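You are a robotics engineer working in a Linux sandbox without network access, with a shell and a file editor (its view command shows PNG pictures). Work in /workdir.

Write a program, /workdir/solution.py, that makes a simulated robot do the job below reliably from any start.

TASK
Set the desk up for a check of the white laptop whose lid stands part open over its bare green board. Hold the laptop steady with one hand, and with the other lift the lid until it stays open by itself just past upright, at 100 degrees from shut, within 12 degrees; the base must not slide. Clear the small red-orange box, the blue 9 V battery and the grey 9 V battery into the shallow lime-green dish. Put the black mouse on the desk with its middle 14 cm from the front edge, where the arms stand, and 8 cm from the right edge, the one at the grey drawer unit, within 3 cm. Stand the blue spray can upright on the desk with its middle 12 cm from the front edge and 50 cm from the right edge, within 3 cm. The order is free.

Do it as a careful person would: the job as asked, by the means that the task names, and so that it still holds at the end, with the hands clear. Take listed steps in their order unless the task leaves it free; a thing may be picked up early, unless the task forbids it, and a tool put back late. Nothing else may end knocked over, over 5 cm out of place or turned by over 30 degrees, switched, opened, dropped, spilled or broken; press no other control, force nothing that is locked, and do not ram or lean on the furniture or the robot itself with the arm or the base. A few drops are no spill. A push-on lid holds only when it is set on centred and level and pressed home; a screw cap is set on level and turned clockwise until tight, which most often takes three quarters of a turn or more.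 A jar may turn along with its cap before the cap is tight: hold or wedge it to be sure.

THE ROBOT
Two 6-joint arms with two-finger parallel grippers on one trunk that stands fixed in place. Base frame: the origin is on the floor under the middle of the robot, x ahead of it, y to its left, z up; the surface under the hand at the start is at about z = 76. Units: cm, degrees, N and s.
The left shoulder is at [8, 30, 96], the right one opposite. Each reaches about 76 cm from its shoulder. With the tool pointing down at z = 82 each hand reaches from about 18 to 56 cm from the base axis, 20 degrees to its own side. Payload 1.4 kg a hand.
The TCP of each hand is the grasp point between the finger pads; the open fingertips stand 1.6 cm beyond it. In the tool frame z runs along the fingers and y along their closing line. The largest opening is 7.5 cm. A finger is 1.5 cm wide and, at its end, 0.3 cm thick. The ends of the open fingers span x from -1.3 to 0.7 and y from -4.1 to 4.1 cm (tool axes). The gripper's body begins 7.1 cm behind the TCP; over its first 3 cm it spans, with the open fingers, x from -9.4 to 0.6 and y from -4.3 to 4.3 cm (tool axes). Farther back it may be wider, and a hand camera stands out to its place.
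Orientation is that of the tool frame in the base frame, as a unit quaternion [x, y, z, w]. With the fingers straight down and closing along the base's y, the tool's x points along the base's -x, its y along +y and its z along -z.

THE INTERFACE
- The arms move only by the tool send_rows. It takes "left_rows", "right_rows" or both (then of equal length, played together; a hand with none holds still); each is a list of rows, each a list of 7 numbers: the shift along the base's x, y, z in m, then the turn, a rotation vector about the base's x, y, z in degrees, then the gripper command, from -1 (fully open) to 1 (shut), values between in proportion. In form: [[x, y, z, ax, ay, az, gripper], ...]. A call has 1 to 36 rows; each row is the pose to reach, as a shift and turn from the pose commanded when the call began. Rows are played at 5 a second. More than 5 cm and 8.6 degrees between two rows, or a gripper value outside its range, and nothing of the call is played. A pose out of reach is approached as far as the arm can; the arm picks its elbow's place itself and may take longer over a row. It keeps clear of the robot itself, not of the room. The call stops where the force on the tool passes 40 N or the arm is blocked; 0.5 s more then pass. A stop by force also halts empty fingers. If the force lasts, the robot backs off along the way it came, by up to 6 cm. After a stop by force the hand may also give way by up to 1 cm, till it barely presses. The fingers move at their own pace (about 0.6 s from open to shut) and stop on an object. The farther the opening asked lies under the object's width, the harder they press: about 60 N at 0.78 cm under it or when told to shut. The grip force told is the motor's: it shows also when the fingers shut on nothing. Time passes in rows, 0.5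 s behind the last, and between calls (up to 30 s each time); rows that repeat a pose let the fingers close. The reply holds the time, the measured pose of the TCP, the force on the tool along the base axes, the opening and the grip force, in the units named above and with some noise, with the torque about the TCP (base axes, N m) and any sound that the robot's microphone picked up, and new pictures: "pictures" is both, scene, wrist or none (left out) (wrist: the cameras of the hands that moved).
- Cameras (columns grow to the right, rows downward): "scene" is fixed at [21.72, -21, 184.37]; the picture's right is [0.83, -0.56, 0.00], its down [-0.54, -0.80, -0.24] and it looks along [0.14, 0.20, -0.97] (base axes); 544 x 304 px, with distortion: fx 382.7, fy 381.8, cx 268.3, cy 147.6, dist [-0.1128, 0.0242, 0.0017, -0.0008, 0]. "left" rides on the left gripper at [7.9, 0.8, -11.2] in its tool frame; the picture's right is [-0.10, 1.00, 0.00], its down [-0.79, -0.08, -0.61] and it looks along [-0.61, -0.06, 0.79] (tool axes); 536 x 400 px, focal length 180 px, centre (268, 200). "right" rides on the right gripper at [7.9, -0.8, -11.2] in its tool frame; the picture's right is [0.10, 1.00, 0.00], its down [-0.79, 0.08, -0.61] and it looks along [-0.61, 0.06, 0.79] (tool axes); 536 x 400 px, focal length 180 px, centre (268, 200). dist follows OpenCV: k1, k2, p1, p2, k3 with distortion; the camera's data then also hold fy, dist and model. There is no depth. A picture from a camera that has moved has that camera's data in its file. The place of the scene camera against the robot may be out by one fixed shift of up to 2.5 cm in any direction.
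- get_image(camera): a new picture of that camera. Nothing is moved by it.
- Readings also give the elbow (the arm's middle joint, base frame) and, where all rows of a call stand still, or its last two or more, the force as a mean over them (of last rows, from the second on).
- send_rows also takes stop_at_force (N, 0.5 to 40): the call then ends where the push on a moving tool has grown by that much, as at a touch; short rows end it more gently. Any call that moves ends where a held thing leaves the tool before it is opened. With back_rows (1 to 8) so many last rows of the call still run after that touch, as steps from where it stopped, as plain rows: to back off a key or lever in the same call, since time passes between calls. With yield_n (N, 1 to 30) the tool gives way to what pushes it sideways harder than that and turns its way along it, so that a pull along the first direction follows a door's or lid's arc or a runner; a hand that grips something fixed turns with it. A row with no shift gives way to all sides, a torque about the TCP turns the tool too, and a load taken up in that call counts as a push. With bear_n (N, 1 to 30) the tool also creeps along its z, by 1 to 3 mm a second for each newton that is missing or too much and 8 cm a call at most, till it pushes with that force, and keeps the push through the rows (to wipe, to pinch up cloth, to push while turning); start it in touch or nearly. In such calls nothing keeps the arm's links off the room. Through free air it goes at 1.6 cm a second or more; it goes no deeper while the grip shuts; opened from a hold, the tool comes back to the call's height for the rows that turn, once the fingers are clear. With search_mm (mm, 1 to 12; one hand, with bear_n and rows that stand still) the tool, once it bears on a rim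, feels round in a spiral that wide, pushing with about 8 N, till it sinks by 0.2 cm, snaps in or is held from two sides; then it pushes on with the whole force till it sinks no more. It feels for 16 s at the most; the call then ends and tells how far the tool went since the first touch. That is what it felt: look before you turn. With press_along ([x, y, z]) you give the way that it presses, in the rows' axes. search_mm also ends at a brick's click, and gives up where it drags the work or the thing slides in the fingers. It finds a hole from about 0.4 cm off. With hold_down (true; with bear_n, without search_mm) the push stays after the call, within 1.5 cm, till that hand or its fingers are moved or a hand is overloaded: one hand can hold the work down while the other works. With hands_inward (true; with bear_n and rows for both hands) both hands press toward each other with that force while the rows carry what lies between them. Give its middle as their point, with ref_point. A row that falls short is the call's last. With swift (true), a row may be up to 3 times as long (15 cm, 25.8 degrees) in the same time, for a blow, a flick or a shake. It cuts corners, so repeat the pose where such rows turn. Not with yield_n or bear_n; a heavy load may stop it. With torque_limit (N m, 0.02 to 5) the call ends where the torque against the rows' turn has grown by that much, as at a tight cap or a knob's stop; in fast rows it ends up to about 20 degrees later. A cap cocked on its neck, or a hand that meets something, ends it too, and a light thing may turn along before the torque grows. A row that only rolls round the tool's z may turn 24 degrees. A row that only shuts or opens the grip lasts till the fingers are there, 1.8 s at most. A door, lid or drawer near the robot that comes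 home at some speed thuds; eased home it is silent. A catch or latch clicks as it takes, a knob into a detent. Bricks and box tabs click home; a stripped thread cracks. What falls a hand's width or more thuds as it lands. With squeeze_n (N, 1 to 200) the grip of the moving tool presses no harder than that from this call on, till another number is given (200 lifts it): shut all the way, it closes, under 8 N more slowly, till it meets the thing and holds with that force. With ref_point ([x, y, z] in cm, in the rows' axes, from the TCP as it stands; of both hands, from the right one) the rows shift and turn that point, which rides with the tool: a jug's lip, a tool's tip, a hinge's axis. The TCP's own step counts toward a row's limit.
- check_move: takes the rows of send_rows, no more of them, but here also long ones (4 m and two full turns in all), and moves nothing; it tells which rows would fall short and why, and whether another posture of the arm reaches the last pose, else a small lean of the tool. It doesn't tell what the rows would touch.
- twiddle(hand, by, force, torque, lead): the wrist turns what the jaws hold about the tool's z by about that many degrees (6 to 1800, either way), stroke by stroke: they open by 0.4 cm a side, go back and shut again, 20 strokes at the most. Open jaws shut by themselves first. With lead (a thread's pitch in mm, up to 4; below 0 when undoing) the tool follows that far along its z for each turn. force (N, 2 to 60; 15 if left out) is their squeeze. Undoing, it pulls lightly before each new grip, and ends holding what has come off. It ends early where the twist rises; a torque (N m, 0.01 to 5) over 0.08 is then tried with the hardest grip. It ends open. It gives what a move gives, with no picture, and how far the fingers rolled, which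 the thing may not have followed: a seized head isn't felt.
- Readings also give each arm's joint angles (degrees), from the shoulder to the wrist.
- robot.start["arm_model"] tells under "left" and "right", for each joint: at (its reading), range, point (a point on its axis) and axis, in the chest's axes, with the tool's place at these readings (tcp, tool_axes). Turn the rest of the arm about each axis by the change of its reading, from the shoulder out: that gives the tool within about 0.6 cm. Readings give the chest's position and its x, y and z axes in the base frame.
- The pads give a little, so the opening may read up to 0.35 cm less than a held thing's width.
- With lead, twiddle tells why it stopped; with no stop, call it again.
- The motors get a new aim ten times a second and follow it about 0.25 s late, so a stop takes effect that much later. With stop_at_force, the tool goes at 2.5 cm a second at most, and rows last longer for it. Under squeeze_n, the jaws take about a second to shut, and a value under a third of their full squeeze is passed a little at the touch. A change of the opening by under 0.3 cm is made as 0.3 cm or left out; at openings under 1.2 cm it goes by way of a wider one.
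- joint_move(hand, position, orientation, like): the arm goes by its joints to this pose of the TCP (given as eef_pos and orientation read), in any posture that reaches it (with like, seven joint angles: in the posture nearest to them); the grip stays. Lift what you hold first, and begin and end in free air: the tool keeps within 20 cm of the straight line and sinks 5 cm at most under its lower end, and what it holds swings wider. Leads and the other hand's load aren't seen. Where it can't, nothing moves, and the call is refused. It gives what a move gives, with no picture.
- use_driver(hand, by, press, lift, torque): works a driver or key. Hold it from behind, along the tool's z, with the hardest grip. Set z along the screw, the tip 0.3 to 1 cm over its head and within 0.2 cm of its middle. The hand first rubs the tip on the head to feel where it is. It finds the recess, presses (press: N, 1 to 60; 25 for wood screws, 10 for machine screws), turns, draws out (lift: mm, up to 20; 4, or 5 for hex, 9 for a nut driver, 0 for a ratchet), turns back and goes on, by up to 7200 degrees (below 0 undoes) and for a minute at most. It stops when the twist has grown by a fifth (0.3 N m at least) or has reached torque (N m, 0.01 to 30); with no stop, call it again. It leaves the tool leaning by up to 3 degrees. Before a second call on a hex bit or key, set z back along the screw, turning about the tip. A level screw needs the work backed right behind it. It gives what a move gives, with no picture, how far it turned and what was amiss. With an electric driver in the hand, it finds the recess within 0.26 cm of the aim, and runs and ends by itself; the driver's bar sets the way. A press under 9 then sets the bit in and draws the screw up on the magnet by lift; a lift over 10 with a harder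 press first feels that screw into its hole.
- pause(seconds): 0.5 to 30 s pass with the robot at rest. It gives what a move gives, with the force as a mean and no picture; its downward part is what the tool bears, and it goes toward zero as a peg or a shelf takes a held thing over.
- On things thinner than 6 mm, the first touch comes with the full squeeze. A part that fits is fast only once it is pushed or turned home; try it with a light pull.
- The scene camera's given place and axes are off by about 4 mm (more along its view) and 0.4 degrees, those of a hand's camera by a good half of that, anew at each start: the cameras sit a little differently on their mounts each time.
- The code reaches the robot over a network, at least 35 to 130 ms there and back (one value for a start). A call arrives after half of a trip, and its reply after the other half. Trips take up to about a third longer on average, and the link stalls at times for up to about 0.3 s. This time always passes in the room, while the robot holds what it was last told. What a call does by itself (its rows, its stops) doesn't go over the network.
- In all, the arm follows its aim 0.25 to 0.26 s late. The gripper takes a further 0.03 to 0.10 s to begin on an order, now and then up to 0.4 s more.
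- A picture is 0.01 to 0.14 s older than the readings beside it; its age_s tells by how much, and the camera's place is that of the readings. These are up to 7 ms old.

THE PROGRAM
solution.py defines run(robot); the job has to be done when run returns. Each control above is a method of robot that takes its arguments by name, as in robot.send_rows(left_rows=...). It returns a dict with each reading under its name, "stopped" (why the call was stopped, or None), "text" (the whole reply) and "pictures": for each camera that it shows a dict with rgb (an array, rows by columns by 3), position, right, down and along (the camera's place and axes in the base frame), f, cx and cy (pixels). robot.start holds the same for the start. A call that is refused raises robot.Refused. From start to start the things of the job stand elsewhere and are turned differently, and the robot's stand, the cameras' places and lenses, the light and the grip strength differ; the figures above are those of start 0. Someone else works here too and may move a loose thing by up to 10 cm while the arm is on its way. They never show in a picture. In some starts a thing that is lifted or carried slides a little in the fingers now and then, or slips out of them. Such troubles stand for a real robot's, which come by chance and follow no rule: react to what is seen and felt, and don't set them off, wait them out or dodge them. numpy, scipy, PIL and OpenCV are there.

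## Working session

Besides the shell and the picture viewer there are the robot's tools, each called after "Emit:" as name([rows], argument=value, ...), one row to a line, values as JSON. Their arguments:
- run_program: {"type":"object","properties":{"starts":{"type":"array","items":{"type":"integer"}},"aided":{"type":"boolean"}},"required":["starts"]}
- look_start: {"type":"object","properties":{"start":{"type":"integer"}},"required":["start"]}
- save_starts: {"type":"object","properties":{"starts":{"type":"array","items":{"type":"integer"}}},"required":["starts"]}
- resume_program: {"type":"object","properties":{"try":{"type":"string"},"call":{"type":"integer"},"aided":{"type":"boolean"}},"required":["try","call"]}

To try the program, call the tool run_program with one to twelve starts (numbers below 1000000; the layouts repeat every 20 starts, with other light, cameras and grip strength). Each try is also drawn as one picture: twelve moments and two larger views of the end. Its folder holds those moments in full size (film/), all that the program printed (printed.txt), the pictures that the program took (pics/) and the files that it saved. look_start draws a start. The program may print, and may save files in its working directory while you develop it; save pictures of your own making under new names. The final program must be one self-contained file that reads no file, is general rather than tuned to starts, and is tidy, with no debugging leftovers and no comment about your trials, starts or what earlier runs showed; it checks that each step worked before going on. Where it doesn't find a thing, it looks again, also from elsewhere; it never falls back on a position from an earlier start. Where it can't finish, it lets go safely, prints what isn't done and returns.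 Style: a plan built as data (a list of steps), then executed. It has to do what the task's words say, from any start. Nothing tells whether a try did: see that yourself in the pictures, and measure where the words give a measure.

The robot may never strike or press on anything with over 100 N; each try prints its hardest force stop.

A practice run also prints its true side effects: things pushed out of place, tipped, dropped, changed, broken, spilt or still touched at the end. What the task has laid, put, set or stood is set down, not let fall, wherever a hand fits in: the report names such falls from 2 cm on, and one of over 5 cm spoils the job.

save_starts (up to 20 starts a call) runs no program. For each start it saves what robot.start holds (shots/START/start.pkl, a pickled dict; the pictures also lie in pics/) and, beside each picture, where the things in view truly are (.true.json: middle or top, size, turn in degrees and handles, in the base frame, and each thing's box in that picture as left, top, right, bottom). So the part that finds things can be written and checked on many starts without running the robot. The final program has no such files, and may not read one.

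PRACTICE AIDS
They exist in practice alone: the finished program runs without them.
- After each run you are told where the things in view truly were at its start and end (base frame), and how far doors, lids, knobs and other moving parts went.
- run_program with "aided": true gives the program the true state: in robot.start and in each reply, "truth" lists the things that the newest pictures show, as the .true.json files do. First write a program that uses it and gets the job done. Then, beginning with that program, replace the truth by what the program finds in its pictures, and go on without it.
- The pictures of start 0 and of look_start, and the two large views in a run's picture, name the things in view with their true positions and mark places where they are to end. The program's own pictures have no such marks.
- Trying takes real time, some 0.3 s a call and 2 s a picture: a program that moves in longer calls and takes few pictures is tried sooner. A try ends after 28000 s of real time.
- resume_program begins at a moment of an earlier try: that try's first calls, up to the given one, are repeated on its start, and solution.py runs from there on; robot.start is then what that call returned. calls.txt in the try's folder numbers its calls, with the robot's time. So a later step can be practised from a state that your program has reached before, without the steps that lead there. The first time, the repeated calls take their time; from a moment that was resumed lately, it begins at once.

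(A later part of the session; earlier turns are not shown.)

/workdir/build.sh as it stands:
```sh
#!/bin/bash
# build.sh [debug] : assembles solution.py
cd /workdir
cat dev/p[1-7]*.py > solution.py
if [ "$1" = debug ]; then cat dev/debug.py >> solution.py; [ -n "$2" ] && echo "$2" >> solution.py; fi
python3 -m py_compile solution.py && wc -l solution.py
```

```bash
cd /workdir; n=$(grep -n "slipped" runs/022_start16/debug.txt | cut -d: -f1); sed -n "$((n-12)),$((n+26))p" runs/022_start16/debug.txt | cut -c1-250; grep -h "lower" runs/022_*/debug.txt | cut -c1-150 | awk '{print}' | head -40
```

```text
[ 40 t= 60.6]   grip right [44.1  8.8 79.9 60.  50.   0. ] open 6.0 merit 5.8 2.4s
[ 42 t= 72.3]   align [ 0.34 -0.9  -1.49  0.14  0.6   0.38]
[ 42 t= 72.3] look 1  | blue 44.2,9.2 -5 (e -0.0,-0.5 17)  0.2s
[ 42 t= 72.3]   grip right [43.7  9.2 78.7  7.  50.   0. ] open 5.2 merit 6.6 1.1s
[ 44 t= 76.8] look 1  | blue 44.2,9.4 -30 (e -0.0,-0.3 -8)  0.1s
[ 44 t= 76.8]   grip right [43.9  9.  79.9 60.  50.   0. ] open 6.0 merit 5.8 0.8s
[ 46 t= 80.7] look 1  | blue 44.2,9.3 -10 (e 0.0,-0.4 12)  0.1s
[ 46 t= 80.7]   grip right [44.   8.9 79.9 68.  50.   0. ] open 6.0 merit 6.1 1.0s
[ 48 t= 85.2]   lower right [44.   8.9 79.9 68.  50.   0. ] from [ 0.03 -0.02] miss [-0.04 -0.11 -0.27 -0.41 -0.99  0.22] calls 1 F [2.5 1.2 1. ]
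[ 49 t= 88.2]   jaws right 0 -> 2.58
[ 50 t= 88.2]   load blue shift [-0.1  -0.23  0.  ] model-true [-0.2 -0.4  0. ] bottom 0.0 w 2.58
   STOPPED 51 stopped in row 5 (right hand): the held thing left the tool; the commanded pose is now the measured one
Trouble: the blue battery has slipped out of the fingers
[ 52 t= 92.9]   jaws right 5.0 -> 5.02
[ 58 t=100.2]   align [ 0.52  0.64  1.32 -0.69 -0.27 -0.11]
[ 58 t=100.2] look 3  | lapt 56.7,-14.7 -9 lid 54 (e -0.0,-0.4 1) | dish 33.7,-4.0 -39 (e 0.1,-0.4 -1) | spra 47.7,22.4 -138 (e -0.2,-0.1 20) | mous 24.7,-26.3 65 (e -0.0,-0.6 8) | grey 42.4,-26.1 -90 (e 0.1,-0.7 7) | red- 35.5,-6.1 50 (e 0.0,-0.5 0)
[ 58 t=100.2]   grip right [44.2  8.2 79.9 55.  50.   0. ] open 6.0 merit 5.9 2.5s
Step: put the blue battery into the dish
[ 58 t=100.2]   grip right [44.2  8.2 79.9 55.  50.   0. ] open 6.0 merit 5.9 3.0s
[ 60 t=111.6]   align [ 0.35 -0.78 -1.29  0.1   0.56  0.32]
[ 60 t=111.6] look 1  | blue 44.2,8.8 -5 (e 0.0,-0.4 17)  0.2s
[ 60 t=111.6]   grip right [43.7  8.8 78.7 -5.  50.   0. ] open 5.2 merit 6.8 1.6s
[ 62 t=116.2] look 1  | blue 44.2,8.9 -45 (e 0.0,-0.3 -23)  0.1s
[ 62 t=116.2]   grip right [43.9  8.6 79.9 45.  50.   0. ] open 6.0 merit 5.8 0.9s
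[ 64 t=120.3] look 1  | blue 44.2,8.9 -15 (e 0.0,-0.3 7)  0.1s
[ 64 t=120.3]   grip right [43.7  8.9 78.7 -3.  50.   0. ] open 5.2 merit 6.7 1.1s
[ 66 t=124.5] look 1  | blue 44.2,8.9 -25 (e 0.0,-0.3 -3)  0.1s
[ 66 t=124.5]   grip right [43.9  8.6 79.9 53.  50.   0. ] open 6.0 merit 5.8 0.7s
[ 68 t=128.6] look 1  | blue 44.1,8.7 -20 (e -0.1,-0.5 2)  0.1s
[ 68 t=128.6]   grip right [43.8  8.3 79.9 58.  50.   0. ] open 6.0 merit 6.3 1.0s
[ 72 t=134.9]   lower right [43.8  8.3 79.9 58.  50.   0. ] from [ 0.02 -0.07] miss [-0.05 -0.1  -0.17  0.22 -0.21 -0.32] calls 2 F [-5.3 -4.4  2.1]
[ 73 t=138.1]   jaws right 0 -> 2.58
[ 74 t=138.1]   load blue shift [-0.08 -0.13  0.  ] model-true [-0.1 -0.2 -0. ] bottom -0.0 w 2.58
[ 77 t=141.0]   load blue shift [0. 0. 0.] model-true [-0.1 -0.3 -0.1] bottom 3.4 w 2.58
[ 79 t=143.4]   load blue shift [0. 0. 0.] model-true [-0.2 -0.4 -0.1] bottom 3.7 w 2.58
[ 81 t=145.4]   load blue shift [0. 0. 0.] model-true [-0.2 -0.5 -0. ] bottom 3.6 w 2.58
[ 81 t=145.4] look 1  | dish 33.6,-3.7 -39 (e -0.0,-0.1 -1)  0.1s
[ 83 t=147.3]   load blue shift [0. 0. 0.] model-true [-0.2 -0.5  0. ] bottom 3.7 w 2.58
[ 83 t=147.3] look 1  | dish 33.6,-3.8 -38 (e -0.0,-0.2 0)  0.1s
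[ 13 t= 28.9]   lower left [ 36.5  20.7  78.3 -40.   50.    0. ] from [-0.1   0.06] miss [-0.13 -0.02 -0.16 -0.41 -0.23 -0.02] calls 2 F [-0.1 -1.2 -2
[ 33 t= 51.3]   lower left [ 35.7  -5.6  78.5 -40.9  50.    0.2] from [ 0.06 -0.06] miss [-0.03 -0.05  0.08  0.04 -0.   -0.14] calls 1 F [-0.5  0.   2
[ 48 t= 85.2]   lower right [44.   8.9 79.9 68.  50.   0. ] from [ 0.03 -0.02] miss [-0.04 -0.11 -0.27 -0.41 -0.99  0.22] calls 1 F [2.5 1.2 1. ]
[ 72 t=134.9]   lower right [43.8  8.3 79.9 58.  50.   0. ] from [ 0.02 -0.07] miss [-0.05 -0.1  -0.17  0.22 -0.21 -0.32] calls 2 F [-5.3 -4.4  2.1]
[ 90 t=155.0]   lower right [ 30.8  -1.9  80.1 118.5  49.9  -0.6] from [-0.11 -0.04] miss [ 0.03 -0.07  0.16 -0.54 -0.06  0.58] calls 1 F [0.4 0.  2.7
[103 t=181.0]   lower right [ 42.3 -26.3  80.6  78.   50.    0. ] from [-0.13  0.02] miss [ 0.12 -0.02 -0.09  0.86 -0.07 -0.7 ] calls 1 F [-0.1  0.   
[121 t=200.8]   lower right [ 31.7  -5.8  80.5 124.2  50.   -0.8] from [0.08 0.01] miss [-0.08  0.09  0.19  0.15  0.06 -0.08] calls 1 F [-0.3 -1.   3.
[135 t=229.4]   lower right [ 24.4 -26.3  78.  -30.  -10.    0. ] from [-0.17  0.  ] miss [-0.06  0.01 -0.08  0.01  0.    0.05] calls 2 F [-0.6  0.5 -
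[147 t=242.0]   lower right [ 34.1 -26.4  77.8 -29.5  -9.9   0.1] from [-0.14 -0.  ] miss [ 0.06 -0.    0.23 -0.01  0.7   0.16] calls 1 F [-1.5  0.5  
[158 t=265.1]   lower left [ 48.   23.3  82.5 270.   50.    0. ] from [ 0.15 -0.14] miss [-0.11  0.02 -0.08  0.64  0.01 -0.66] calls 1 F [-2.8 -0.3  2
[177 t=283.9]   lower left [ 32.2  16.1  82.1 -86.5  50.1  -0.5] from [0.05 0.05] miss [-0.   -0.06  0.04 -0.24  0.01  0.4 ] calls 1 F [-0.3 -0.1  1.9
[194 t=319.3]   lower left [ 48.9 -10.2  78.6  49.8   0.  -20. ] from [-0.    0.05] miss [ 0.15 -0.03 -0.18  0.08  0.04 -0.05] calls 1 F [-5.8  3.9  0
[ 12 t= 30.8]   lower right [30.4  8.9 78.3 60.  50.   0. ] from [ 0.04 -0.04] miss [ 0.02  0.06 -0.06  0.06 -0.09 -0.25] calls 2 F [ 0.4 -0.2  3.3]
[ 26 t= 47.5]   lower right [36.7 -5.2 78.5 15.1 50.3 -0.1] from [ 0.13 -0.16] miss [-0.05  0.03  0.14  0.1  -0.09  0.  ] calls 1 F [-0.3 -0.6  3. ]
[ 40 t= 77.6]   lower right [46.9  9.2 79.9 33.  50.   0. ] from [-0.08  0.07] miss [ 0.05 -0.02 -0.02 -0.01 -0.   -0.07] calls 1 F [1.1 0.8 1.9]
[ 60 t= 99.9]   lower right [29.9 -6.2 79.9 48.  50.1 -0.3] from [ 0.04 -0.04] miss [-0.02  0.08  0.23  0.14  0.34 -0.07] calls 1 F [ 2.5 -0.5  3. ]
[ 73 t=127.0]   lower right [ 39.8 -19.5  78.7 100.   50.    0. ] from [ 0.13 -0.1 ] miss [ 0.03  0.09  0.22  0.72 -0.15 -1.14] calls 1 F [ 0.4 -0.5  
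[101 t=156.2]   lower right [32.7 -3.6 79.6 24.7 49.9 -0.3] from [-0.15  0.11] miss [ 0.7   0.44  0.75 -0.5   1.8   0.43] calls 1 F [-0.1  1.5  3.5]
[115 t=184.0]   lower right [ 23.1 -20.8  78.  -30.  -10.    0. ] from [ 0.04 -0.01] miss [ 0.01  0.07 -0.07  0.25  0.01  0.33] calls 2 F [ 0.5 -0.6 -
[129 t=198.4]   lower right [ 34.  -25.8  77.8 -29.7 -10.    0.3] from [ 0.03 -0.01] miss [-0.   -0.04  0.23  0.22  0.2   0.27] calls 1 F [-1.2 -0.7  
[140 t=222.6]   lower left [ 47.6  22.2  83.7 330.   10.    0. ] from [ 0.1  -0.09] miss [-0.05  0.13  0.17 -0.04  0.38  0.13] calls 1 F [-0.5 -0.2  1
[157 t=240.2]   lower left [ 32.3  16.3  83.4 -26.9  10.3  -0.1] from [0.05 0.01] miss [ 0.19 -0.07  1.14  0.1   0.88  0.23] calls 1 F [-1.3  2.   9.3
[166 t=248.2]   lower left [ 32.3  16.3  84.2 -26.9  10.3  -0.1] from [ 0.16 -0.08] miss [ 0.19 -0.17  0.34 -0.23  0.52  0.12] calls 1 F [-0.8  1.2  3
[183 t=284.5]   lower left [ 49.   -9.6  78.6  50.2   0.  -20. ] from [-0.18  0.11] miss [ 0.25 -0.15  0.28  0.14 -0.13 -0.96] calls 2 F [ 0.5 -0.6  1
[ 12 t= 30.0]   lower right [36.4 12.7 78.3 45.  50.   0. ] from [-0.02 -0.09] miss [-0.01 -0.07  0.02 -0.09  0.18 -0.02] calls 2 F [-3.1 -5.2  2.7]
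[ 27 t= 46.1]   lower right [35.5  2.5 78.5 75.1 50.2  0.1] from [0.13 0.04] miss [-0.04  0.15  0.18  0.44  0.41 -0.31] calls 1 F [-0.2  0.1  2.4]
[ 44 t= 79.7]   lower left [ 47.1  -5.1  78.7 257.   50.    0. ] from [ 0.03 -0.  ] miss [-0.03  0.1  -0.09 -0.16 -0.33  0.19] calls 2 F [0.1 0.5 1.4]
[ 63 t= 97.7]   lower left [  34.1   -3.6   78.5 -102.9   49.5    0. ] from [-0.07  0.1 ] miss [ 0.05 -0.08  0.36 -0.72  0.2   0.85] calls 1 F [-1.2  
[ 77 t=125.0]   lower right [ 29.5 -20.4  78.  100.   10.    0. ] from [-0.1  -0.08] miss [-0.09  0.08 -0.11 -0.19  0.19  0.21] calls 1 F [0.8 0.8 1.8
[ 89 t=137.5]   lower right [ 39.1 -22.4  77.5 100.   10.4   0.5] from [ 0.07 -0.08] miss [ 0.1   0.07  0.22  0.01  0.09 -0.34] calls 1 F [0.4 0.4 1.9
[108 t=169.0]   lower left [59.1 15.8 80.6 22.  50.   0. ] from [ 0.16 -0.05] miss [-0.06  0.07 -0.06  0.42  0.2  -0.48] calls 2 F [-0.1 -0.6  2.6]
[137 t=199.4]   lower left [ 33.6  -0.3  80.5 -82.9  50.2  -0.1] from [0.01 0.05] miss [0.   0.01 0.25 0.23 0.09 0.01] calls 1 F [0.3 0.8 1.7]
[149 t=220.9]   lower left [ 52.6  27.4  83.7 315.   20.    0. ] from [0.17 0.13] miss [-0.3   0.1  -0.26  0.84 -0.67 -0.74] calls 2 F [ 1.4 -0.5  0.4
[177 t=245.2]   lower left [ 37.1  20.2  83.4 -50.3  19.   -0.9] from [-0.2   0.09] miss [-0.09  0.01  0.02  0.28 -0.24 -0.18] calls 1 F [0.4 1.  0.1]
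[193 t=276.9]   lower left [ 53.6  -5.9  78.6  55.6   0.  -24. ] from [0.06 0.02] miss [ 0.13 -0.09  0.02 -0.03  0.27 -0.44] calls 1 F [-8.9  5.   1.4
```

```bash
cd /workdir; ./build.sh; cp solution.py tmp/solution_v023.py; cp -r dev tmp/dev_v023; cd tmp; export OMP_NUM_THREADS=1 OPENBLAS_NUM_THREADS=1; nohup python3 t23.py 0 19 3 move > o3.txt 2>&1 &
```

```text
1783 solution.py
```

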